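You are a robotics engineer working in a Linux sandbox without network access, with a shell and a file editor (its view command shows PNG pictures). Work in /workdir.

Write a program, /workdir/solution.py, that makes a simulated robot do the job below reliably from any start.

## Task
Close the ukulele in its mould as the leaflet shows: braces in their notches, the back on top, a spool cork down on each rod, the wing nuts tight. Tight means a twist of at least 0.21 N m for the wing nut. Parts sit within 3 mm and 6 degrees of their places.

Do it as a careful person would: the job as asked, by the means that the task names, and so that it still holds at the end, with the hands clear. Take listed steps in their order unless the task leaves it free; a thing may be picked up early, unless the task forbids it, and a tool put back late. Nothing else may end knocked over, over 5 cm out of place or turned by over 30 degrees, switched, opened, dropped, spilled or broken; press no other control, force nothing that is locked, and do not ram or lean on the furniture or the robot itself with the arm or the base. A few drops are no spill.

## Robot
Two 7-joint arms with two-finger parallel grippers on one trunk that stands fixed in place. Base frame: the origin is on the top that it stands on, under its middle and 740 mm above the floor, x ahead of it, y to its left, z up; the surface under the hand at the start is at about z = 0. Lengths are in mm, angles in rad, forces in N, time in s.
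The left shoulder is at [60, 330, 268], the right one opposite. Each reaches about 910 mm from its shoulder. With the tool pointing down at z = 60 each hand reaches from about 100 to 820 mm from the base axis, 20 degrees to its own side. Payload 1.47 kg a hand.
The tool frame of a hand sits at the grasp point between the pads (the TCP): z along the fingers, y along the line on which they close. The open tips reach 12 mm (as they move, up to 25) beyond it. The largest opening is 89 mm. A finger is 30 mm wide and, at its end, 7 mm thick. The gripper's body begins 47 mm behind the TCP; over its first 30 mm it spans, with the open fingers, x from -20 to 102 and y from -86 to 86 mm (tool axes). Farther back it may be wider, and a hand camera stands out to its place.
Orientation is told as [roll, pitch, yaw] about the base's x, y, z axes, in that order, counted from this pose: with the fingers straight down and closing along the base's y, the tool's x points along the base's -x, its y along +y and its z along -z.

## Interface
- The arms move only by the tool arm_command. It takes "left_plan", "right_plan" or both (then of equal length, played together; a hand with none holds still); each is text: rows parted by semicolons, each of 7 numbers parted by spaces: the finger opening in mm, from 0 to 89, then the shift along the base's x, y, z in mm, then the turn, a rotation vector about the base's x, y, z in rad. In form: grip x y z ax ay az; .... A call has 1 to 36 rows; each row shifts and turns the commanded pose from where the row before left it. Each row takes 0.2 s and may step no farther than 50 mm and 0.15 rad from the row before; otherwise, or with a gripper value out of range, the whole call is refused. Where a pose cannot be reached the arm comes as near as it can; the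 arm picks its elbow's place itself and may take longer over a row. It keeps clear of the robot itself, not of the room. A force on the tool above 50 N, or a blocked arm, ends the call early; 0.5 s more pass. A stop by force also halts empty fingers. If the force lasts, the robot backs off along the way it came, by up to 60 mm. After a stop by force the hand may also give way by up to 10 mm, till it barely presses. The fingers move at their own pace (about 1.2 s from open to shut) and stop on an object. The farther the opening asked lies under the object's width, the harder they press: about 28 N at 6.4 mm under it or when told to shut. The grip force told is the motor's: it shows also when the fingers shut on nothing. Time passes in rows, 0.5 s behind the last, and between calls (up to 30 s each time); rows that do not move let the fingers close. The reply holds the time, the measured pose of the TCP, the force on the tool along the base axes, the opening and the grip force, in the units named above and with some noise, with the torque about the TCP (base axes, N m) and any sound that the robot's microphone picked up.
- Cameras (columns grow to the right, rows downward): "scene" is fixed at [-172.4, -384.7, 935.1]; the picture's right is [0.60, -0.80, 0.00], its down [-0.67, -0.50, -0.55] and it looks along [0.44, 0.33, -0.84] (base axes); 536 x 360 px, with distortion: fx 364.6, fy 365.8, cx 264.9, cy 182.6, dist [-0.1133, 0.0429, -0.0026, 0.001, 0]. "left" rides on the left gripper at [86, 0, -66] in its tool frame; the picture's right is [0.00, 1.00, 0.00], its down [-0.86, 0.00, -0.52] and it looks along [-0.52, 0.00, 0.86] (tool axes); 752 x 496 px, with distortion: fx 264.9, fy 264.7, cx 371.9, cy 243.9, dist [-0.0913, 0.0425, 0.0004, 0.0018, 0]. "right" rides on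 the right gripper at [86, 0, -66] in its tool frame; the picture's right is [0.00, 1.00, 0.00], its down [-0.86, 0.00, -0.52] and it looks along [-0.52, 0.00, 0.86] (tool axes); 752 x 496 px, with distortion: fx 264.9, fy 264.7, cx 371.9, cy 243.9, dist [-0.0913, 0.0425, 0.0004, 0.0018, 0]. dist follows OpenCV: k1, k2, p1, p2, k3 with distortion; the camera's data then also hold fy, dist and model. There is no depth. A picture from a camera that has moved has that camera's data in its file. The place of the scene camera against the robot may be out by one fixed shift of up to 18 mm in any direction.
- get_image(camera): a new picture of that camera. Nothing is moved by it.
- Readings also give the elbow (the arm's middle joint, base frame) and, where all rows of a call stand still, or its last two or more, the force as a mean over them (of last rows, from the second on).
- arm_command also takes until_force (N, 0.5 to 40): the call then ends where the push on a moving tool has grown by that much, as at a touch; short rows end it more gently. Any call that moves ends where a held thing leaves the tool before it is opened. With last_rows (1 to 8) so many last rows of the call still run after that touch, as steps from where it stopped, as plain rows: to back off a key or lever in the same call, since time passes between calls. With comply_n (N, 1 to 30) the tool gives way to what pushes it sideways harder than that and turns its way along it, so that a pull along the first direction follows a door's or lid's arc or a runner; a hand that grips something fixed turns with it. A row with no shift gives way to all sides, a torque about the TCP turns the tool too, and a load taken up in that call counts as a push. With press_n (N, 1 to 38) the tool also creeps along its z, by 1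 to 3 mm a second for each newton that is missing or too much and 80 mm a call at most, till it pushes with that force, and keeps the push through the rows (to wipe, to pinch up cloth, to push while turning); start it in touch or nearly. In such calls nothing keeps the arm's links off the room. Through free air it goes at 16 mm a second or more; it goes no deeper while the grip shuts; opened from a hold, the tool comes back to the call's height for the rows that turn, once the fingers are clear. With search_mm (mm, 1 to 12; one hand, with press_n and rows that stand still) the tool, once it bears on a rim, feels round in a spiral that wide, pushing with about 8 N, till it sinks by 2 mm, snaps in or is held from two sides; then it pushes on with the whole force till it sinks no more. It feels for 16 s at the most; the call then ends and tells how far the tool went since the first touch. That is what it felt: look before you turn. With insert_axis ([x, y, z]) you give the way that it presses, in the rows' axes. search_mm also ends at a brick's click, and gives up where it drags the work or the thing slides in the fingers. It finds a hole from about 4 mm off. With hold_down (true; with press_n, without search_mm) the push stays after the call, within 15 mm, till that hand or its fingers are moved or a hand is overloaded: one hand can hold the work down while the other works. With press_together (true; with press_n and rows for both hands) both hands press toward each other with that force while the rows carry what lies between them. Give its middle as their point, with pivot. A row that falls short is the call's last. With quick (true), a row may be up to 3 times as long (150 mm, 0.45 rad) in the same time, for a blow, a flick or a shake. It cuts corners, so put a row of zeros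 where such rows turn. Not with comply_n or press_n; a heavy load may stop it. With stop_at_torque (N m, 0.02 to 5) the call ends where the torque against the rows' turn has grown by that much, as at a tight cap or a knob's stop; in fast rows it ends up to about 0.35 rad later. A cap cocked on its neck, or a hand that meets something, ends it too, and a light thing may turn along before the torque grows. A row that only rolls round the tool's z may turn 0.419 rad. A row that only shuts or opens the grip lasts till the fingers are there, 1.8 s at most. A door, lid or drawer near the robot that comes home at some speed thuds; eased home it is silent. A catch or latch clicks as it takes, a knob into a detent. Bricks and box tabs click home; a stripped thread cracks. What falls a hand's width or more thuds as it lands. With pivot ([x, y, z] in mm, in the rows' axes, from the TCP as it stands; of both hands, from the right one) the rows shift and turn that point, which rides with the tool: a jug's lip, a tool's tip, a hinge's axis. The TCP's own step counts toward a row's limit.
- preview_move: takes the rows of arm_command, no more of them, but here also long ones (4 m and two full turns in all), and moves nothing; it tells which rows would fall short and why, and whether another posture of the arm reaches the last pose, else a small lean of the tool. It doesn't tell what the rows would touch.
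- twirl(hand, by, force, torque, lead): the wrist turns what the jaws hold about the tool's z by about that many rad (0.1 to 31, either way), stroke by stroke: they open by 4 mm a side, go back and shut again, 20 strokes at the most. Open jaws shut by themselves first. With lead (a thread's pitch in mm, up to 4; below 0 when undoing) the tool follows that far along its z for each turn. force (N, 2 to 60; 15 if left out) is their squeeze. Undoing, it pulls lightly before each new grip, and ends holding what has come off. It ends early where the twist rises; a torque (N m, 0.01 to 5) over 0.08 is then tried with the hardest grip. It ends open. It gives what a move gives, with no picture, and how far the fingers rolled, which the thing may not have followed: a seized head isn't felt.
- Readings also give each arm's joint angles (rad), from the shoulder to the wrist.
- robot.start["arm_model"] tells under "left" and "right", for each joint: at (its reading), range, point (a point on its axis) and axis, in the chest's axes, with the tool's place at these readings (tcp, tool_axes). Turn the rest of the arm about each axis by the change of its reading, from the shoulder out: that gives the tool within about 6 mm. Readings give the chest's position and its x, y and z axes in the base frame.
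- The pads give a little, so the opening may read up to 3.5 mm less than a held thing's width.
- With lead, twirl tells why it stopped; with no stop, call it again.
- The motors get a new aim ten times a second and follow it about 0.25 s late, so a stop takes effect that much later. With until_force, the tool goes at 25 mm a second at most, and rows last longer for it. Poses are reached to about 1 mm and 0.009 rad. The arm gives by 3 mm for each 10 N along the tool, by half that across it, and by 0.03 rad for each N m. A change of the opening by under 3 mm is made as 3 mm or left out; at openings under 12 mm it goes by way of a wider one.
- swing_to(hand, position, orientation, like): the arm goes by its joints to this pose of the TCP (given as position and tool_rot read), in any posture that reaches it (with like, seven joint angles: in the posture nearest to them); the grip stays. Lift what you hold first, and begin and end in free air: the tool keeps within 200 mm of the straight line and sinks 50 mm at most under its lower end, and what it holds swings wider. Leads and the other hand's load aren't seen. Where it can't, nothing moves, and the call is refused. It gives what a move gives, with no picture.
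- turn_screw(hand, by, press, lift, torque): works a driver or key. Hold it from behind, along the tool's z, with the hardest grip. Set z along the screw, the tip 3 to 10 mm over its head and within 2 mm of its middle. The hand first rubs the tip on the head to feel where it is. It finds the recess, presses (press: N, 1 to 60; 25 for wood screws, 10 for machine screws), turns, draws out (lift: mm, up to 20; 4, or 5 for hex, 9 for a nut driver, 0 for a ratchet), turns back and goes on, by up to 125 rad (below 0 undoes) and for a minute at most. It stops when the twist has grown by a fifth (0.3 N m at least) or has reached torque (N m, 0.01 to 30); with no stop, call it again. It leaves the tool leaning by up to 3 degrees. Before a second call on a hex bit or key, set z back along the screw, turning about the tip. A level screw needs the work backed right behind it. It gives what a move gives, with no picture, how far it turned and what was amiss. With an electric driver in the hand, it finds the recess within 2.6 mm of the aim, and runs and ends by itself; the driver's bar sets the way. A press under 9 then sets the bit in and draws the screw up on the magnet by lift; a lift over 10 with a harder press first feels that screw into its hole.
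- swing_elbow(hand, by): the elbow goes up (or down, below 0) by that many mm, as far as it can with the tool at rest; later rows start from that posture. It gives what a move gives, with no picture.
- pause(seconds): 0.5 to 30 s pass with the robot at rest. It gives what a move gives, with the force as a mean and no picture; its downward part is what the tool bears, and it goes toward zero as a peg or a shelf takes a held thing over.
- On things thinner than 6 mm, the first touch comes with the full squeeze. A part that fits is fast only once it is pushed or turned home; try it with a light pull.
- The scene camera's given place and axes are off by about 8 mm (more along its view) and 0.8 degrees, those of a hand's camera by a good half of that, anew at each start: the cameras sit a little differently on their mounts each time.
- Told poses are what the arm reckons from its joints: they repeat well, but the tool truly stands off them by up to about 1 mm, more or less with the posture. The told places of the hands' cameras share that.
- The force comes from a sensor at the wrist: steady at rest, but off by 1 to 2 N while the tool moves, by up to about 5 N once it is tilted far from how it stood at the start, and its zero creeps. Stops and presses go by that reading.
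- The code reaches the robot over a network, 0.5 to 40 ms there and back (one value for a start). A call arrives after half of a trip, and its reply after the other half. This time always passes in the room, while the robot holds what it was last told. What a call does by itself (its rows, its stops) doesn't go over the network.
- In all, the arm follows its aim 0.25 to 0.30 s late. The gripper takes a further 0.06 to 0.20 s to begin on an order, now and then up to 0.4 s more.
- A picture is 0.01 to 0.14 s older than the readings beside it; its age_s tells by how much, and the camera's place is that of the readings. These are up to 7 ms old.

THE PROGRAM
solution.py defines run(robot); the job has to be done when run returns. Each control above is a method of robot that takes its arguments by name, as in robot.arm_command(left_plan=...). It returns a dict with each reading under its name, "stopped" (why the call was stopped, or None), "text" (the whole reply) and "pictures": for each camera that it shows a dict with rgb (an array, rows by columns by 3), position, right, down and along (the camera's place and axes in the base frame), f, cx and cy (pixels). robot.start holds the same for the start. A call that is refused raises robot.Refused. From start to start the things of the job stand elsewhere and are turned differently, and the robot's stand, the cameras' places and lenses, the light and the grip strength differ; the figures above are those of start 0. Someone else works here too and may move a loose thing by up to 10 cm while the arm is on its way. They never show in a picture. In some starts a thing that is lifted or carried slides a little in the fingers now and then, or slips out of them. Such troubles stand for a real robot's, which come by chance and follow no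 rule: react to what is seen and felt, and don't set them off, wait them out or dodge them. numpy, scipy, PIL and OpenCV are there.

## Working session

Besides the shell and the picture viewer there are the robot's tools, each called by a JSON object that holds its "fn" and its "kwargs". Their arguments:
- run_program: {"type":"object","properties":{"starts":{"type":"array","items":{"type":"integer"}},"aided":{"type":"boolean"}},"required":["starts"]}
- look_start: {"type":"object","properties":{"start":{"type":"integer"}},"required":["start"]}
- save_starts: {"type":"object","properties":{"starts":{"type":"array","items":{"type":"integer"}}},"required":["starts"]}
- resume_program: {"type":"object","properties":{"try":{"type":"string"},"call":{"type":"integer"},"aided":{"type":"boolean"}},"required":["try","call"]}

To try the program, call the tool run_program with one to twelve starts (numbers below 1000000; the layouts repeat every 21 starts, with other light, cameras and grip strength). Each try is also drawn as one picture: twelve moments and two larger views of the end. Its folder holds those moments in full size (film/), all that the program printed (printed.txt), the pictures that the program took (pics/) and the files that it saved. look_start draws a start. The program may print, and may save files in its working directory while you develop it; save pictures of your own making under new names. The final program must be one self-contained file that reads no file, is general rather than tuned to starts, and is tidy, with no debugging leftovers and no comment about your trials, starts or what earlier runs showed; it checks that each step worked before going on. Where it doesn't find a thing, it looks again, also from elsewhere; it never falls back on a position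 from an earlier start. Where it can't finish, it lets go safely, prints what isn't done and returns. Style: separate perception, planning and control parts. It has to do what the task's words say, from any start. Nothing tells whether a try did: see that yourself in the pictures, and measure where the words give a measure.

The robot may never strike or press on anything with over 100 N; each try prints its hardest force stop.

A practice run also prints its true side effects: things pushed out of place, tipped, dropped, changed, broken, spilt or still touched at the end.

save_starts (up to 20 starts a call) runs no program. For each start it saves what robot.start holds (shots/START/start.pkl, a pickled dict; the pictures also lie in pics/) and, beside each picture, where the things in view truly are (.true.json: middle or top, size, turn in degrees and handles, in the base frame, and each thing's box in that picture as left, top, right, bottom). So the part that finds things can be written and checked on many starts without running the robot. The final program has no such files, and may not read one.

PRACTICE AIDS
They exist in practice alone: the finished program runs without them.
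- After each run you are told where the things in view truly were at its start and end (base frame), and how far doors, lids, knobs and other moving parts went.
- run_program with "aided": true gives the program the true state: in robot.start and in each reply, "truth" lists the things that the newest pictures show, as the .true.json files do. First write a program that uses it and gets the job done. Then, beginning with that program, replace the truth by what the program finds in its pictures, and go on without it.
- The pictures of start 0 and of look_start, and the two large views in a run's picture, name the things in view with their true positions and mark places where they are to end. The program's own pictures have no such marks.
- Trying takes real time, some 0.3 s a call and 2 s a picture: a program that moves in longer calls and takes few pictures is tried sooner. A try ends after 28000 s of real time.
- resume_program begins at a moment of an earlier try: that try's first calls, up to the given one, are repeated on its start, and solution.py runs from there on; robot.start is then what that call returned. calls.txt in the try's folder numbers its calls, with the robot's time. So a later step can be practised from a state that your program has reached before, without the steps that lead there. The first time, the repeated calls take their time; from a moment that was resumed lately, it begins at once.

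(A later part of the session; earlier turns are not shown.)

```bash
cd /workdir && ls && wc -l src/*.py
```

```text
__pycache__
dev
dump.py
pics
runs
shots
solution.py
src
start0
v
  127 src/10_head.py
  124 src/20_robot.py
  134 src/30_things.py
   17 src/35_grid.py
  203 src/40_picture.py
  203 src/50_find.py
   20 src/52_check.py
  111 src/55_bench.py
  133 src/60_space.py
   43 src/62_views.py
  119 src/64_grasps.py
  216 src/66_moves.py
  109 src/70_hand.py
  236 src/75_rig.py
  190 src/77_handling.py
   98 src/80_job.py
 2083 total
```

```bash
cd /workdir && cat src/10_head.py src/20_robot.py src/30_things.py
```

```text
"""Close the ukulele in its mould: braces, back, clamp spools, wing nuts.

Lengths are in mm and angles in rad. A pose is a 4 x 4 matrix in the robot's base frame.
The file has five parts: geometry, models, perception, planning and control.
"""
import functools
import itertools
import math
from dataclasses import dataclass, field, replace

import cv2
import numpy as np
from scipy.interpolate import CubicSpline
from scipy.ndimage import gaussian_filter1d
from scipy.sparse.csgraph import dijkstra
from scipy.spatial.transform import Rotation

# ======================================================================================
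# Geometry
# ======================================================================================

X, Y, Z = np.eye(3)
POINTING_DOWN = np.diag([-1.0, 1.0, -1.0, 1.0])


def dot(a, b):
    return (a * b).sum(-1)


def norm(v):
    return np.linalg.norm(v, axis=-1)


def unit(v):
    return v / np.maximum(norm(v), 1e-9)[..., None]


def wrap(angle, period=2 * math.pi):
    return (angle + period / 2) % period - period / 2


def spin(axis, angle):
    """Rotation matrices about one unit axis, for an array of angles."""
    x, y, z = axis
    k = np.array([[0, -z, y], [z, 0, -x], [-y, x, 0.0]])
    angle = np.asarray(angle, float)[..., None, None]
    return np.eye(3) + np.sin(angle) * k + (1 - np.cos(angle)) * (k @ k)


def rotate(R, v):
    return (R @ np.asarray(v, float)[..., None])[..., 0]


def transposed(R):
    return np.swapaxes(R, -1, -2)


def angle_about(axis, a, b):
    """The turn about the axis that brings a toward b."""
    return np.arctan2(dot(np.cross(a, b), axis), dot(a, b) - dot(a, axis) * dot(b, axis))


def triad(a, b):
    """Axes with the first one along a and the second one toward b."""
    a, c = unit(a), unit(np.cross(a, b))
    return np.stack([a, np.cross(c, a), c], -1)


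def pose(position=(0, 0, 0), R=np.eye(3)):
    T = np.eye(4)
    T[:3, :3], T[:3, 3] = R, position
    return T


def shift(x=0.0, y=0.0, z=0.0):
    return pose((x, y, z))


def turn(axis, angle):
    return pose(R=spin(axis, angle))


def twist(values):
    """The pose for a shift and a rotation vector."""
    return pose(values[:3], cv2.Rodrigues(np.array(values[3:], float))[0])


def inverse(T):
    return pose(-T[:3, :3].T @ T[:3, 3], T[:3, :3].T)


def carry(T, points):
    return np.asarray(points, float) @ T[:3, :3].T + T[:3, 3]


def place(T):
    return T[:3, 3]


def heading(T):
    return math.atan2(T[1, 0], T[0, 0])


def difference(A, B):
    """The shift and the rotation vector, in base axes, that lead from pose A to pose B."""
    return place(B) - place(A), Rotation.from_matrix(B[:3, :3] @ A[:3, :3].T).as_rotvec()


def is_like(A, B, distance, angle):
    offset, rotation = difference(A, B)
    return norm(offset) < distance and norm(rotation) < angle


def tool_pose(position, yaw=0.0, pitch=0.0, roll=0.0):
    """The tool pointing down, then rolled, pitched (camera upward) and turned."""
    return pose(position) @ turn(Z, yaw) @ turn(Y, pitch) @ turn(X, roll) @ POINTING_DOWN


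def circle(radius, z=0.0, count=24):
    a = np.arange(count) * 2 * math.pi / count
    return np.stack([radius * np.cos(a), radius * np.sin(a), np.full(count, float(z))], -1)


def corners(xs, ys, zs):
    return np.array(list(itertools.product(xs, ys, zs)), float)


# ======================================================================================
# Models: the robot
# ======================================================================================

# Balls that cover the right arm with all joints at zero: link, place from the shoulder, radius.
ARM_BALLS = np.array([
    (0, 0, 0, -250, 62), (0, 0, 0, -205, 56), (0, 0, 0, -160, 52), (0, 0, 0, -110, 52),
    (1, 0, 0, -55, 52), (1, 0, 0, 0, 55), (1, 0, 45, 0, 52),
    (2, 0, 85, 0, 50), (2, 0, 85, 55, 45), (2, 0, 60, 105, 45), (2, 0, 10, 145, 48),
    (3, 0, 0, 200, 48), (3, 20, 0, 250, 48), (3, 52, 0, 293, 50), (3, 52, -40, 293, 48),
    (4, 52, -75, 293, 45), (4, 15, -75, 340, 42), (4, -20, -45, 385, 42), (4, -25, 0, 425, 45),
    (5, -25, 0, 480, 42), (5, -25, -20, 530, 42), (5, -25, -55, 580, 36), (5, -25, -60, 635, 40),
    (6, -25, 0, 635, 42), (6, -65, 0, 635, 42), (6, -101, 0, 635, 44), (6, -101, 0, 690, 40)], float)
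FIXED_BALLS = 6
CAMERA_POST = np.array([(0, 0, z, 48) for z in range(20, 120, 30)]
                       + [(0, 0, z, 36) for z in range(140, 900, 35)], float)
CAMERA_IN_TOOL = pose((86, 0, -66), np.array([[0, 1, 0], [-0.856, 0, -0.517], [-0.517, 0, 0.856]]).T)
FULLY_OPEN = 88.0
BLADE = 6.0  # the balls up to this radius are those of the fingers' blades


def finger_reach(opening):
    """How far the finger tips stand beyond the TCP: they swing on parallel links."""
    return 12 + math.sqrt(55 ** 2 - (35.465 - (88.9 - opening) / 2) ** 2) - 42.04


def finger_box(opening, side):
    """The corners of one finger's blade in the tool frame."""
    tip, inner = finger_reach(opening), opening / 2
    return np.vstack([corners((-15, 15), (inner, inner + 7), (tip,)),
                      corners((-15, 15), (inner, inner + 12), (tip - 42,))]) * (1, side, 1)


@functools.lru_cache(200)
def tool_balls(opening):
    """Balls (x, y, z, radius) that cover the gripper and its camera, in the tool frame."""
    tip, inner = finger_reach(opening), opening / 2
    half = [(x, inner + y, tip, 0) for x in (-15, -5, 5, 15) for y in (0, 7)]
    half += [(x, inner + r, tip - back, r) for x in (-11, 0, 11) for back, r in ((11, 4.5), (23, 5.5), (35, 6))]
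    half += [(0, inner + 10, tip - 50, 17), (0, inner + 24, tip - 60, 12), (0, inner + 37, tip - 70, 12)]
    half += [(x, y, -57, 14) for x in (-15, 15) for y in (13, 38)]
    half += [(0, 24, -80, 33), (0, 18, -110, 38), (0, 8, -140, 41), (-44, 6, -92, 17), (-44, 6, -112, 17),
             (87, 8, -73, 20), (96, 8, -82, 20)]
    half = np.array(half, float)
    return np.vstack([half, half * (1, -1, 1, 1), [(0, 0, -175, 39), (58, 0, -108, 16)]])


OPEN_TOOL = tool_balls(FULLY_OPEN)


def carry_balls(T, balls):
    return np.c_[carry(T, balls[:, :3]), balls[:, 3]]


class Arm:
    """Forward and inverse kinematics of one arm, and the balls that cover it."""

    def __init__(self, model, chest, mirrored):
        self.limits = np.array(model['range'])
        self.axes = unit(rotate(chest[:3, :3], model['axis']))
        self.points = carry(chest, model['point'])
        links = self.links(-np.array(model['at']))
        self.tool = links[7] @ chest @ pose(model['tcp'], np.array(model['tool_axes']).T)
        self.axes = rotate(links[1:, :3, :3], self.axes)
        self.points = rotate(links[1:, :3, :3], self.points) + links[1:, :3, 3]
        self.ball_links = ARM_BALLS[:, 0].astype(int)
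        self.ball_places = ARM_BALLS[:, 1:4] * (1, -1 if mirrored else 1, 1) + self.points[0]

    def links(self, q):
        """How the foot and the seven links are displaced at the joint angles q."""
        q = np.asarray(q, float)
        T = np.tile(np.eye(4), q.shape[:-1] + (8, 1, 1))
        for j in range(7):
            R = spin(self.axes[j], q[..., j])
            T[..., j + 1, :3, :3], T[..., j + 1, :3, 3] = R, self.points[j] - rotate(R, self.points[j])
            T[..., j + 1, :, :] = T[..., j, :, :] @ T[..., j + 1, :, :]
        return T

    def forward(self, q):
        return self.links(q)[..., 7, :, :] @ self.tool

    def balls(self, q):
        """The middles of the arm's balls and the tool's pose at the joint angles q."""
        links = self.links(q)
        T = links[..., self.ball_links, :, :]
        return rotate(T[..., :3, :3], self.ball_places) + T[..., :3, 3], links[..., 7, :, :] @ self.tool

    def all_balls(self, q, on_tool):
        middles, T = self.balls(q)
        return np.vstack([np.c_[middles, ARM_BALLS[:, 4]], carry_balls(T, on_tool)])

    def postures(self, T, step=0.04, margin=0.13):
        """All joint angles that reach the pose T, in closed form for each angle of the last joint."""
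        ax, pt = self.axes, self.points
        q7 = np.arange(self.limits[6, 0] + margin, self.limits[6, 1] - margin, step)
        last = T @ inverse(self.tool)
        R7 = last[:3, :3]
        R6 = R7 @ spin(ax[6], -q7)
        reach = carry(last, pt[6]) + R6 @ (pt[4] - pt[6]) - pt[0]
        upper, fore = pt[0] - pt[3], pt[4] - pt[3]
        bend = (upper @ upper + fore @ fore - dot(reach, reach)) / (2 * norm(upper) * norm(fore))
        found = []
        with np.errstate(invalid='ignore', divide='ignore'):
            q4 = (angle_about(ax[3], fore, upper) - np.arccos(bend) + 1.0) % (2 * math.pi) - 1.0
            R4 = spin(ax[3], q4)
            reach0, forearm0, wrist, a = R4 @ fore - upper, R4 @ ax[4], R6 @ ax[5], unit(reach)
            along, slant = dot(unit(reach0), forearm0), dot(a, wrist)
            b = unit(wrist - slant[:, None] * a)
            across = -along * slant / np.sqrt(1 - slant ** 2)
            rest = np.sqrt(1 - along ** 2 - across ** 2)
            for side in (1, -1):
                forearm = along[:, None] * a + across[:, None] * b + side * rest[:, None] * np.cross(a, b)
                R3 = triad(reach, forearm) @ transposed(triad(reach0, forearm0))
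                q5 = angle_about(ax[4], ax[5], rotate(transposed(R3 @ R4), wrist))
                q6 = angle_about(ax[5], ax[6], rotate(transposed(R3 @ R4 @ spin(ax[4], q5)), R7 @ ax[6]))
                for lean in (1, -1):
                    q2 = lean * np.arccos(np.clip(dot(R3 @ ax[2], ax[2]), -1, 1))
                    q1 = angle_about(ax[0], spin(ax[1], q2) @ ax[2], R3 @ ax[2])
                    q3 = angle_about(ax[2], ax[1], rotate(transposed(spin(ax[0], q1) @ spin(ax[1], q2)), R3 @ ax[1]))
                    found.append(np.stack([q1, q2, q3, q4, q5, q6, q7], -1))
            q = np.concatenate(found)
            return q[((q > self.limits[:, 0] + margin) & (q < self.limits[:, 1] - margin)).all(1)]


# ======================================================================================
# Models: the mould and the parts
# ======================================================================================

# Weights on the logarithms of red, green and blue.
WARM = np.array([1.0, 0.0, -1.0])
YELLOW = np.array([-0.7, 2.8, -2.1])
OLIVE = np.array([-1.6, 4.0, -2.4])
RED = np.array([2.0, -2.0, 0.0])
BRIGHT = np.array([0.0, 1.0, 0.0])


@dataclass
class Shape:
    """What a thing shows: convex solids, and closed flat lines (clockwise from above), each with
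    the tint in which its inside stands out. Covers are solids that only hide the others."""
    solids: list
    tint: np.ndarray
    lines: list = field(default_factory=list)
    covers: list = field(default_factory=list)


def body_line(outward, z):
    """The ukulele's outline, so far outside its lining; y points to the neck."""
    degrees = [0, 12, 22, 30, 38, 46, 54, 62, 70, 78, 88, 100, 112, 122, 132, 142, 154, 166, 180]
    radii = [116.8, 117.1, 115.6, 109.3, 95.7, 75.6, 59.7, 52.4, 49.2, 48.4, 50.1, 56.7, 72.0, 88.7, 102.7,
             112.7, 117.1, 117.1, 116.8]
    a = np.arange(-180, 180, 3.0)
    radius = CubicSpline(degrees, radii, bc_type='clamped')(abs(a))
    line = np.stack([radius * np.sin(np.radians(a)), radius * np.cos(np.radians(a)), np.full(len(a), z)], -1)
    return line + outward * np.cross(Z, unit(np.roll(line, -1, 0) - np.roll(line, 1, 0)))


def cylinder(radius, low, high):
    return np.vstack([circle(radius, low), circle(radius, high)])


def wing(side):
    profile = [(6.5, 1.8), (10.7, 3.3), (16.3, 10), (16.3, 15), (12.8, 16.8), (8.8, 15), (5.5, 8.5)]
    return np.array([(side * x, y, z) for x, z in profile for y in (-1.3, 1.3)])


BOARD_TOP, BODY_FLOOR, RIM, ROD_TIP = 14.0, 16.0, 69.5, 97.0
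BOARD = corners((-112, 112), (-155, 155), (0, BOARD_TOP))
RODS = np.array([(72.3, 78.3), (-72.3, 78.3), (90.7, -55.3), (-90.7, -55.3), (0, -131.2)])
MOULD_FITTINGS = ([(circle(8) + (*rod, 0), RIM) for rod in RODS] + [(circle(4) + (*rod, 0), ROD_TIP) for rod in RODS]
                  + [(np.array([(-18, a, 0), (-18, b, 0), (18, b, 0), (18, a, 0)]), RIM) for a, b in ((100, 116), (-116, -106))])
MOULD = Shape([BOARD], WARM,
              [(body_line(0, RIM), BRIGHT), (circle(22, 16)[::-1] + (0, 41, 0), -BRIGHT)],
              [np.vstack([body_line(3, BOARD_TOP), body_line(3, RIM)])])
LEAFLET_GROUND, LEAFLET_SLOPE = corners((112, 300), (-265, 265), (0,)), 1.9


@dataclass(eq=False)
class Kind:
    """A kind of part. Its colour is given against the mat's, as ranges of warmth, green and light.
    Its rests are the poses in which it can lie on a flat top, the upright one first, each with
    how much better it has to fit a picture than the others to be believed."""
    name: str
    shape: Shape
    colour: tuple
    rests: list
    doubts: tuple = (0,)
    count: int = 1

    @property
    def points(self):
        return np.vstack(self.shape.solids + self.shape.covers + [line for line, _ in self.shape.lines])

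    @property
    def length(self):
        return np.ptp(self.points[:, 0])


def brace(name, length):
    face = np.array([(-1, -1), (-1, 1), (1, 1), (1, -1)]) * (length / 2, 1)
    faces = [carry(turn(X, k * math.pi / 2), np.c_[face * (1, wide), np.full(4, high)])
             for k, (wide, high) in enumerate([(3.5, 6.5), (6.5, 3.5)] * 2)]
    shape = Shape([corners((-length / 2, length / 2), (-3.5, 3.5), (-6.5, 6.5))], OLIVE, [(f, BRIGHT) for f in faces])
    return Kind(name, shape, ((0.4, 0.9), (0.0, 0.13), (0.36, 2)),
                [shift(z=6.5), shift(z=3.5) @ turn(X, math.pi / 2)], (0, 0.03))


HANDLE = corners((-11, 11), (-33.5, 16.5), (2.5, 27))
BRACES = [brace('long brace', 149), brace('middle brace', 113), brace('short brace', 87)]
BACK = Kind('back', Shape([], WARM, [(body_line(4, 2.5), RED)], [HANDLE]),
            ((0.6, 1.5), (-0.3, -0.06), (-1, 0.5)), [shift()])
SPOOL = Kind('spool', Shape([cylinder(18.5, -9, 9)], WARM, [(circle(3.6, 9)[::-1], -BRIGHT), (circle(3.6, -9), -BRIGHT)]),
             ((0.78, 1.4), (-0.05, 0.11), (-0.7, 0.7)),
             [shift(z=9), shift(z=18.5) @ turn(X, math.pi / 2)], (0, 0.1), 5)
NUT = Kind('wing nut', Shape([cylinder(6.5, 0, 8.3), wing(1), wing(-1)], (WARM + YELLOW) / 2),
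           ((0.55, 2), (0.11, 0.6), (-1, 2)), [shift(), shift(0, 8.5, 6.5) @ turn(X, math.pi / 2)], (0.03, 0), 5)
BRACE_REST = Kind('brace rest', Shape([corners((-207.5, 207.5), (-13, 13), (0, 4))], WARM, [],
                                      [corners((-190, 190), (-10.5, 10.5), (4, 8))]),
                  ((0.7, 1.4), (-0.06, 0.1), (-0.3, 0.7)), [shift()])


@dataclass(eq=False)
class Part:
    """A part that was seen: where, in which of its rests, and how surely (0 to 1)."""
    kind: Kind
    pose: np.ndarray
    rest: int = 0
    belief: float = 0.0

    @property
    def points(self):
        return carry(self.pose, self.kind.points)

    @property
    def spot(self):
        """The frame on the top under it, with x along the part's own x."""
        return self.pose @ inverse(self.kind.rests[self.rest])


@dataclass(eq=False)
class Seat:
    """Where a part belongs, in the mould's frame; the turns that it may have there; and how far
    above that place it begins to enter."""
    kind: Kind
    pose: np.ndarray
    yaws: np.ndarray
    entry: float
    part: Part = None


def seats_by_step():
    any_yaw = np.radians(range(0, 360, 30))
    return [[Seat(kind, shift(0, y, 63.5), np.radians((0, 180)), 13) for kind, y in zip(BRACES, (-59.7, 74.6, 21.6))],
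            [Seat(BACK, shift(z=70.3), np.zeros(1), 27)],
            [Seat(SPOOL, shift(*rod, 82), any_yaw, 24) for rod in RODS],
            [Seat(NUT, shift(*rod, ROD_TIP), any_yaw, 0) for rod in RODS]]
```

```bash
cd /workdir && cat src/35_grid.py src/40_picture.py src/50_find.py src/52_check.py
```

```text
class Grid:
    """A regular grid over a rectangle of the bench."""

    def __init__(self, low, high, step):
        self.low, self.step = np.array(low, float), step
        xs, ys = (np.arange(a, b + step / 2, step) for a, b in zip(low, high))
        self.xy = np.stack(np.meshgrid(xs, ys, indexing='ij'), -1)
        self.shape = self.xy.shape[:2]

    def at(self, z):
        return np.dstack([self.xy, np.broadcast_to(z, self.shape)])

    def cell(self, points):
        index = np.rint((np.asarray(points)[..., :2] - self.low) / self.step).astype(int)
        return index[..., 0].clip(0, self.shape[0] - 1), index[..., 1].clip(0, self.shape[1] - 1)


# ======================================================================================
# Perception: pictures, and fitting shapes to them
# ======================================================================================

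MAT = ((-0.14, 0.11), (-0.05, 0.05), (-0.9, 0.7))


def told_pose(data):
    axes = Rotation.from_matrix(np.array([data['right'], data['down'], data['along']]).T)
    return pose(data['position'], axes.as_matrix())


@dataclass
class Camera:
    """What is told and what has been learnt about one hand's camera.

    The frame turns what its arm reckons into poses that hold for both arms."""
    mount: np.ndarray
    correction: np.ndarray = field(default_factory=lambda: np.eye(4))
    mat_colour: np.ndarray = field(default_factory=lambda: np.zeros(3))
    frame: np.ndarray = field(default_factory=lambda: np.eye(4))


class Picture:
    """One picture of a hand's camera, with what the robot itself hides in it."""

    def __init__(self, data, camera, opening, robot_balls):
        self.camera = camera
        self.told_pose = told_pose(data)
        self.focus = np.array([data['f'], data.get('fy', data['f'])])
        self.middle = np.array([data['cx'], data['cy']])
        self.distortion = data.get('dist', np.zeros(5))
        self.rgb, self.opening, self.robot_balls = data['rgb'], opening, robot_balls
        self.develop()

    def develop(self):
        """Works out what shows, where the mat is, and the colours against the mat's near them."""
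        self.clear = self.not_hidden()
        log = np.log(cv2.GaussianBlur(self.rgb.astype(np.float32), (0, 0), 0.6) + 12)
        log -= self.camera.mat_colour.astype(np.float32)
        mat = (likeness_to(MAT, cv2.GaussianBlur(log, (0, 0), 0.7)) > 0.5) & (self.clear > 0)
        _, labels, stats, _ = cv2.connectedComponentsWithStats(
            cv2.morphologyEx(mat.astype(np.uint8), cv2.MORPH_OPEN, np.ones((2, 2), np.uint8)), connectivity=4)
        self.mat = (mat & (labels > 0) & (stats[:, cv2.CC_STAT_AREA] > 250)[labels]).astype(np.uint8)
        light, share = (cv2.resize(cv2.GaussianBlur(a[::4, ::4].astype(np.float32), (0, 0), 7), log.shape[1::-1])
                        for a in (log[..., 1] * self.mat, self.mat))
        self.log = ((log - (light / (share + 0.02))[..., None]) * 4096).astype(np.int16)

    @property
    def pose(self):
        return self.camera.frame @ self.told_pose @ self.camera.correction

    def pixels(self, points):
        """Where points of the camera's frame show; far outside the picture if they can't."""
        k1, k2, p1, p2, k3 = self.distortion
        n = points[..., :2] / np.maximum(points[..., 2:], 1.0)
        r2 = dot(n, n)[..., None]
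        n, r2 = n * np.sqrt(np.minimum(1, 4 / (r2 + 1e-9))), np.minimum(r2, 4)
        skew = np.array([p2, p1])
        n = n * (1 + r2 * (k1 + r2 * (k2 + r2 * k3)) + 2 * dot(n, skew)[..., None]) + r2 * skew
        return self.middle + self.focus * n

    def project(self, points):
        return self.pixels(carry(inverse(self.pose), points))

    def not_hidden(self):
        clear, opening = np.ones(self.rgb.shape[:2], np.uint8), self.opening
        clear[int(self.middle[1] + 0.76 * self.focus[1]):] = 0
        tip, from_tool = finger_reach(opening), inverse(self.camera.mount @ self.camera.correction)
        for side in (1, -1):
            link = np.vstack([corners((-17, 17), (opening / 2 - 2, opening / 2 + 16), (tip - 36,)),
                              corners((-17, 17), (10, opening / 2 + 50), (tip - 72,))]) * (1, side, 1)
            for solid in (finger_box(opening, side), link):
                paint(clear, self.pixels(carry(from_tool, solid)), 0)
        for ball in self.robot_balls:
            middle = carry(inverse(self.pose), ball[:3])
            if middle[2] > ball[3]:
                paint(clear, self.pixels(middle + circle(ball[3] + 4) @ triad(middle, X)[:, ::-1].T), 0)
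        return cv2.erode(clear, np.ones((5, 5), np.uint8), borderValue=0)

    def sample(self, image, pixels, outside=cv2.BORDER_REPLICATE):
        pixels = np.asarray(pixels, np.float32)
        values = cv2.remap(image, pixels if pixels.ndim == 3 else pixels[None], None, cv2.INTER_LINEAR,
                           borderMode=outside)
        return values if pixels.ndim == 3 else values[0]

    def colours(self, pixels):
        return self.sample(self.log, pixels) / np.float32(4096)

    def shows(self, pixels):
        return self.sample(self.clear, pixels, cv2.BORDER_CONSTANT) > 0

    def likeness(self, colour, points):
        """How well the picture fits a colour at some points, and whether it shows them."""
        pixels = self.project(points)
        seen = self.shows(pixels)
        return (likeness_to(colour, self.colours(pixels)) * seen).astype(np.float32), seen


def likeness_to(colour, log, softness=(0.16, 0.04, 0.16)):
    red, green, blue = np.moveaxis(log, -1, 0)
    likeness = 1.0
    for value, (low, high), soft in zip((red - blue, green - (red + blue) / 2, green), colour, softness):
        likeness = likeness * np.clip(0.5 + np.minimum(value - low, high - value) / soft, 0, 1)
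    return likeness


def paint(image, pixels, value):
    """Fills the convex hull of some pixels."""
    cv2.fillConvexPoly(image, cv2.convexHull(np.rint(pixels * 16).astype(np.int32)), value, shift=4)


def within(hull, pixels):
    """Whether pixels lie in a convex polygon."""
    sides, offsets = np.roll(hull, -1, 0) - hull, pixels[:, None] - hull
    return (sides[:, 0] * offsets[..., 1] - sides[:, 1] * offsets[..., 0] >= 0).all(1)


def edge_points(shape, picture, T, spacing=2.5):
    """Points on the edges that a shape shows, at pose T in the camera's frame.

    Gives their places on the shape, their pixels, the outward directions there, and their tints."""
    def pixels_of(points):
        return picture.pixels(carry(T, points))

    rings = []
    for solid in shape.solids + shape.covers:
        points = carry(T, solid)
        flat = 100 * points[:, :2] / np.maximum(points[:, 2:], 1.0)
        rings.append(solid[cv2.convexHull(flat.astype(np.float32), returnPoints=False)[:, 0]])
    up = (picture.pose @ T)[2, :3]
    lines = [(line, tint) for line, tint in shape.lines if unit(np.cross(np.roll(line, -1, 0), line).sum(0)) @ up > 0.7]
    found = []
    for i, (ring, tint) in enumerate([(ring, shape.tint) for ring in rings[:len(shape.solids)]] + lines):
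        ring = np.vstack([ring, ring[:1]])
        run = np.r_[0, np.cumsum(norm(np.diff(pixels_of(ring), axis=0)) + 1e-6)]
        at = np.linspace(0, run[-1], int(np.clip(run[-1] / spacing, 8, 200)), endpoint=False) + 0.5
        points, before, after = (np.stack([np.interp(at + d, run, ring[:, k], period=run[-1]) for k in range(3)], -1)
                                 for d in (0, -1, 1))
        pixels, along = pixels_of(points), unit(pixels_of(after) - pixels_of(before))
        outward = along[:, ::-1] * (1, -1)
        keep = picture.shows(pixels)
        for j, other in enumerate(rings):
            if i < len(shape.solids) and j != i:
                keep &= ~within(pixels_of(other), pixels + outward)
        found.append((points[keep], pixels[keep], outward[keep], np.tile(tint, (keep.sum(), 1))))
    return [np.concatenate(column) for column in zip(*found)]


def edge_offsets(picture, pixels, outward, tints, reach):
    """How far outward of each pixel the tint falls off, and how steeply."""
    steps = np.arange(-reach - 2, reach + 2.1, 0.5)
    line = pixels[:, None] + outward[:, None] * steps[:, None]
    along = (outward[:, ::-1] * (1, -1))[:, None]
    profile = sum(dot(picture.colours(line + k * along), tints[:, None]) for k in (-1, 0, 1)) / 3
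    fall = -2 * gaussian_filter1d(profile, 1.2, order=1, mode='nearest')
    inner = fall[:, 1:-1]
    peaks = (inner >= fall[:, :-2]) & (inner > fall[:, 2:]) & picture.shows(line)[:, 1:-1] & (abs(steps[1:-1]) <= reach)
    merit = peaks * np.sqrt(inner.clip(0)) / (1 + (steps[1:-1] / reach) ** 2)
    rows, best = np.arange(len(pixels)), merit.argmax(1) + 1
    a, b, c = fall[rows, best - 1], fall[rows, best], fall[rows, best + 1]
    return steps[best] + 0.25 * (c - a) / np.maximum(2 * b - a - c, 1e-6), b * (merit.max(1) > 0)


def agreement(shape, picture, T):
    """The share of a shape's edges, at pose T, that the picture bears out; 0 if it shows too few."""
    _, pixels, outward, tints = edge_points(shape, picture, inverse(picture.pose) @ T)
    if len(pixels) < 12:
        return 0.0
    offset, steepness = edge_offsets(picture, pixels, outward, tints, 2)
    return float(np.mean(np.clip(steepness / 0.08, 0, 1) * np.clip(1.75 - abs(offset), 0, 1)))


def fit(shape, pictures, locate, spread, reaches, start=None):
    """Finds the values for which the shape's edges lie on those in the pictures.

    locate(values, picture) is the shape's pose in that camera's frame; the values are expected
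    around zero with the given spread. Blur may move all edges a little outward or inward."""
    spread = np.array(spread, float)
    values = np.zeros(len(spread)) if start is None else start
    for reach in reaches:
        slopes, misses, weights = [], [], []
        for picture in pictures:
            points, pixels, outward, tints = edge_points(shape, picture, locate(values, picture))
            if len(points) < 4:
                continue
            offset, steepness = edge_offsets(picture, pixels, outward, tints, reach)
            moved = [picture.pixels(carry(locate(values + step, picture), points)) for step in np.diag(spread) / 100]
            slopes.append(np.c_[100 * dot(np.array(moved) - pixels, outward).T, np.full(len(points), 0.3)])
            misses.append(offset)
            weights.append(np.clip((steepness - 0.02) / 0.08, 0, 1))
        if not slopes:
            break
        J, miss, weight = np.vstack(slopes), np.concatenate(misses), np.concatenate(weights)
        step = np.zeros(len(spread) + 1)
        for _ in range(5):
            w = 2 * weight / (1 + ((miss - J @ step) / (0.4 * reach)) ** 2) ** 2
            step = np.linalg.solve(J.T @ (J * w[:, None]) + np.eye(len(step)),
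                                   J.T @ (w * miss) - np.r_[values / spread, 0])
        values = values + step[:-1] * spread
    return values


# ======================================================================================
# Perception: the mould and the parts
# ======================================================================================

BOARD_COLOUR = ((0.55, 1.5), (-0.3, 0.15), (-2, 1))


def learn_mat_colour(camera, pictures):
    """The mat is the bluest colour that fills much of the pictures."""
    log = np.log(np.concatenate([cv2.blur(p.rgb, (4, 4))[::4, ::4][p.clear[::4, ::4] > 0] for p in pictures]) + 12.0)
    blue = log[:, 2] - log[:, 0]
    counts, bins = np.histogram(blue, np.arange(-0.5, 1, 0.01))
    counts = gaussian_filter1d(counts / len(blue), 2)
    peaks = np.flatnonzero((counts > 0.005) & (counts >= np.maximum(np.roll(counts, 1), np.roll(counts, -1))))
    camera.mat_colour = np.median(log[abs(blue - bins[peaks[-1]]) < 0.04], 0)
    for picture in pictures:
        picture.develop()


def peaks_of(score, least, apart, most):
    """The cells of the highest local maxima."""
    tops = np.argwhere((score > least) & (score >= cv2.dilate(score, np.ones((apart, apart), np.uint8))))
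    kept = []
    for cell in tops[np.argsort(-score[tuple(tops.T)])][:200]:
        if len(kept) < most and all(abs(cell - other).max() > apart / 2 for other in kept):
            kept.append(cell)
    return [tuple(cell) for cell in kept]


def outline_matches(likeness, seen, grid, outline, yaws, rim, least, most):
    """Places where an outline, filled, covers the colour while a rim around it doesn't.

    Gives (score, spot) pairs; a perfect match scores 1."""
    reach = int((norm(outline).max() + rim) / grid.step) + 2
    margin = 2 * int(rim / grid.step) + 1
    best, best_yaw = np.zeros(grid.shape, np.float32), np.zeros(grid.shape)
    for yaw in yaws:
        inside = np.zeros((2 * reach + 1,) * 2, np.uint8)
        corners_at = carry(turn(Z, yaw), outline)[:, 1::-1] / grid.step + reach
        cv2.fillPoly(inside, [np.rint(corners_at * 16).astype(np.int32)], 1, shift=4)
        around = cv2.dilate(inside, cv2.getStructuringElement(cv2.MORPH_ELLIPSE, (margin, margin))) - inside
        kernel = (inside / inside.sum() - around / around.sum()).astype(np.float32)
        score = cv2.filter2D(likeness + np.float32(0.3) * ~seen, -1, kernel, borderType=cv2.BORDER_REPLICATE)
        best_yaw[score > best], best = yaw, np.maximum(best, score)
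    return [(best[cell], shift(*grid.xy[cell]) @ turn(Z, best_yaw[cell]))
            for cell in peaks_of(best, least, 2 * int(12 / grid.step) + 1, most)]


def around(xy, radius, step):
    return Grid(np.array(xy[:2]) - radius, np.array(xy[:2]) + radius, step)


def find_mould(pictures):
    """The mould's pose, roughly, or None."""
    outline = np.array([(-112, -155, 0), (-112, 155, 0), (112, 155, 0), (112, -155, 0)], float)
    best, least = None, 0.5
    for picture in pictures:
        grid = around(place(picture.pose), 600, 5)
        likeness, seen = picture.likeness(BOARD_COLOUR, grid.at(BOARD_TOP))
        for _, spot in outline_matches(likeness, seen, grid, outline, np.radians(range(0, 180, 5)), 25, 0.35, 2):
            for guess in (spot, spot @ turn(Z, math.pi)):
                T = guess @ twist(fit(MOULD, [picture], lambda v, p: inverse(p.pose) @ guess @ twist(v),
                                      (15, 15, 8, 0.01, 0.01, 0.1), (14, 10, 6, 4, 2, 2)))
                belief = agreement(Shape([], WARM, MOULD.lines), picture, T)
                if belief > least:
                    best, least = shift(*place(T)[:2]) @ turn(Z, heading(T)), belief
    return best


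def calibrate(camera, pictures, mould):
    """Fits a camera's place on its hand and the mould's pose, as that hand reckons it, together."""
    def mould_at(v):
        return mould @ shift(v[0], v[1]) @ turn(Z, v[2])

    values = fit(MOULD, pictures, lambda v, p: inverse(p.told_pose @ twist(v[3:])) @ mould_at(v),
                 (6, 6, 0.03, 3, 3, 5, 0.007, 0.007, 0.007), (14, 10, 6, 4, 3, 2, 2))
    camera.correction = twist(values[3:])
    for picture in pictures:
        picture.develop()
    return mould_at(values)


class Floor:
    """The mat and the flat tops on it, each a convex outline with its height."""

    def __init__(self, tops=()):
        self.tops = [(convex_outline(points)[:, :2], height) for points, height in tops]

    def height(self, points):
        height = np.zeros(len(points))
        for outline, top in self.tops:
            height[within(outline, points[:, :2])] = top
        return height

    def spot(self, kind, near):
        """The frame under a part that has settled about there; a brace may lean from one top to another."""
        level = shift(*place(near)[:2]) @ turn(Z, heading(near))
        run = np.linspace(0.5, kind.length / 2 if kind in BRACES else 1, 40)
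        behind, ahead = (self.height(carry(level, side * run[:, None] * X)) for side in (-1, 1))
        slopes = (ahead - behind[:, None]) / (run + run[:, None])
        middles = behind[:, None] + slopes * run[:, None]
        return level @ shift(z=middles.max()) @ turn(Y, -math.atan(slopes.flat[middles.argmax()]))


def refine(part, pictures, floor, reaches=(8, 5, 3, 2, 2)):
    """Moves a lying part to where the pictures show it."""
    kind, rest = part.kind, part.kind.rests[part.rest]
    spread = (8, 8, 0.5, 0.04, 0.015, 0.2) if kind in BRACES else (8, 8, 0.4, 0.01, 0.01, 0.3)
    for stage in (reaches[:-2], reaches[-2:]):
        spot = floor.spot(kind, part.spot)
        values = fit(kind.shape, pictures, lambda v, p: inverse(p.pose) @ spot @ twist(v) @ rest, spread, stage)
        part.pose = spot @ twist(values) @ rest
    part.belief = np.mean([agreement(kind.shape, picture, part.pose) for picture in pictures]) - kind.doubts[part.rest]
    return part


def seen_from_above(pictures, colour, points):
    """How well the pictures fit a colour at some points, and whether any shows them; steep views count most."""
    total = weights = 0.0
    for picture in pictures:
        likeness, seen = picture.likeness(colour, points)
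        weight = seen * unit(place(picture.pose) - points)[..., 2] ** 12
        total, weights = total + weight * likeness, weights + weight
    return (total / np.maximum(weights, 1e-9)).astype(np.float32), weights > 0


def best_views(pictures, points, count):
    """The nearest and steepest pictures that show the points, taken from different places."""
    def merit(picture):
        sight = place(picture.pose) - points.mean(0)
        return picture.shows(picture.project(points)).mean() ** 3 * unit(sight)[2] ** 3 / norm(sight)

    views = []
    for picture in sorted((picture for picture in pictures if merit(picture) > 0), key=merit, reverse=True):
        if all(norm(place(picture.pose) - place(view.pose)) > 40 for view in views):
            views.append(picture)
    return views[:count]


def brace_at(spot, pictures, height):
    """The kind of brace whose length fits a pale bar best, its spot, and a score."""
    run, matches = np.arange(-170.0, 171.0), []
    lines = [spot @ turn(Z, yaw) @ shift(0, side) for yaw in np.radians((-3, -1.5, 0, 1.5, 3)) for side in (-1.5, 0, 1.5)]
    (pale, shown), (left, _), (right, _) = (
        seen_from_above(pictures, BRACES[0].colour, np.array([carry(line, run[:, None] * X + (0, side, height))
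                                                              for line in lines])) for side in (0, 9, -9))
    profiles = np.where(shown, np.clip(3 * (pale - np.minimum(left, right)) - 1, -1, 1), -0.3)
    for (line, profile), kind in itertools.product(zip(lines, profiles), BRACES):
        scores = np.convolve(profile, np.ones(int(kind.length)), 'same') * (abs(run) < kind.length / 2)
        matches.append((kind, line @ shift(run[scores.argmax()]), scores.max()))
    return max(matches, key=lambda match: match[2])


def guesses_in(pictures, kind, grid, level, allowed):
    """For each likely place of such a part on a top of that level, its score and the ways it may lie there."""
    def matches(height, outline, yaws, rim, least):
        likeness, seen = seen_from_above(pictures, kind.colour, grid.at(level + height))
        return [(min(1, score / least / 2), spot) for score, spot in
                outline_matches(likeness, seen, grid, outline, np.radians(yaws), rim, least, 30) if allowed(place(spot))]

    if kind in BRACES:
        bar = convex_outline(corners((-40, 40), (-2.5, 2.5), (0,)))
        bars = [brace_at(spot, pictures, level + 12) for _, spot in matches(12, bar, range(0, 180, 4), 9, 0.25)]
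        return [(score / like.length, [Part(like, spot @ rest, i) for i, rest in enumerate(like.rests)])
                for like, spot, score in sorted(bars, key=lambda bar: -bar[2]) if score > 0.5 * like.length]
    if kind is BRACE_REST:
        found, yaws = matches(4, convex_outline(kind.points), range(0, 180, 2), 14, 0.3)[:2], [0]
    elif kind is BACK:
        found, yaws = matches(2, body_line(4, 0), range(0, 360, 6), 16, 0.35)[:2], [0, 180]
    elif kind is SPOOL:
        found, yaws = matches(14, circle(17), [0], 12, 0.4)[:10], range(0, 180, 30)
    else:
        found, yaws = matches(7, circle(14), [0], 12, 0.13)[:10], range(0, 360, 30)
    return [(score, [Part(kind, spot @ turn(Z, math.radians(yaw)) @ rest, i) for i, rest in enumerate(kind.rests)
                     for yaw in (yaws[:1] if kind is SPOOL and not i else yaws)]) for score, spot in found]


def overlaps(a, b):
    """Whether two findings stand for the same part."""
    if a.kind in BRACES and b.kind in BRACES:
        along, across = abs(carry(inverse(a.spot), place(b.spot))[:2])
        return along < a.kind.length / 2 + 30 and across < 8 and abs(a.spot[:3, 0] @ b.spot[:3, 0]) > 0.97
    return a.kind is b.kind and norm(place(a.pose) - place(b.pose)) < a.kind.length / 2


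def find_parts(kind, pictures, grid, floor, allowed, level=0.0):
    """The parts of a kind (of any length, for braces) within a grid, surest first."""
    found = []
    for score, guesses in guesses_in(pictures, kind, grid, level, allowed):
        if any(overlaps(part, guesses[0]) for part in found):
            continue
        views = best_views(pictures, guesses[0].points + level * Z, 4)
        if not views:
            continue
        guesses = sorted((refine(guess, views[:3], floor, (6, 4, 2)) for guess in guesses), key=lambda g: -g.belief)
        views = sorted(views, key=lambda view: -agreement(guesses[0].kind.shape, view, guesses[0].pose))[:3]
        part = max((refine(guess, views, floor, (4, 3, 2, 2)) for guess in guesses[:4]), key=lambda g: g.belief)
        part.belief *= score
        if part.belief > 0.5 and not any(overlaps(other, part) for other in found):
            found.append(part)
    return sorted(found, key=lambda part: -part.belief)


# ======================================================================================
# Perception: closer looks
# ======================================================================================

def shows_enough(picture, part):
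    return picture.shows(picture.project(part.points)).mean() > 0.3


def in_fingers(held, picture):
    """The held part as a picture shows it; it may have slid and swivelled between the pads."""
    pads = shift(z=finger_reach(picture.opening) - 5)
    from_tool = inverse(picture.camera.mount @ picture.camera.correction)

    def slid(v):
        return pads @ twist((v[0], v[1], v[2], 0, v[3], 0)) @ inverse(pads) @ held.pose

    T = slid(fit(held.kind.shape, [picture], lambda v, p: from_tool @ slid(v), (2, 0.2, 0.7, 0.03), (12, 8, 5, 3, 3)))
    return replace(held, pose=T, belief=agreement(held.kind.shape, picture, picture.pose @ from_tool @ T))
```

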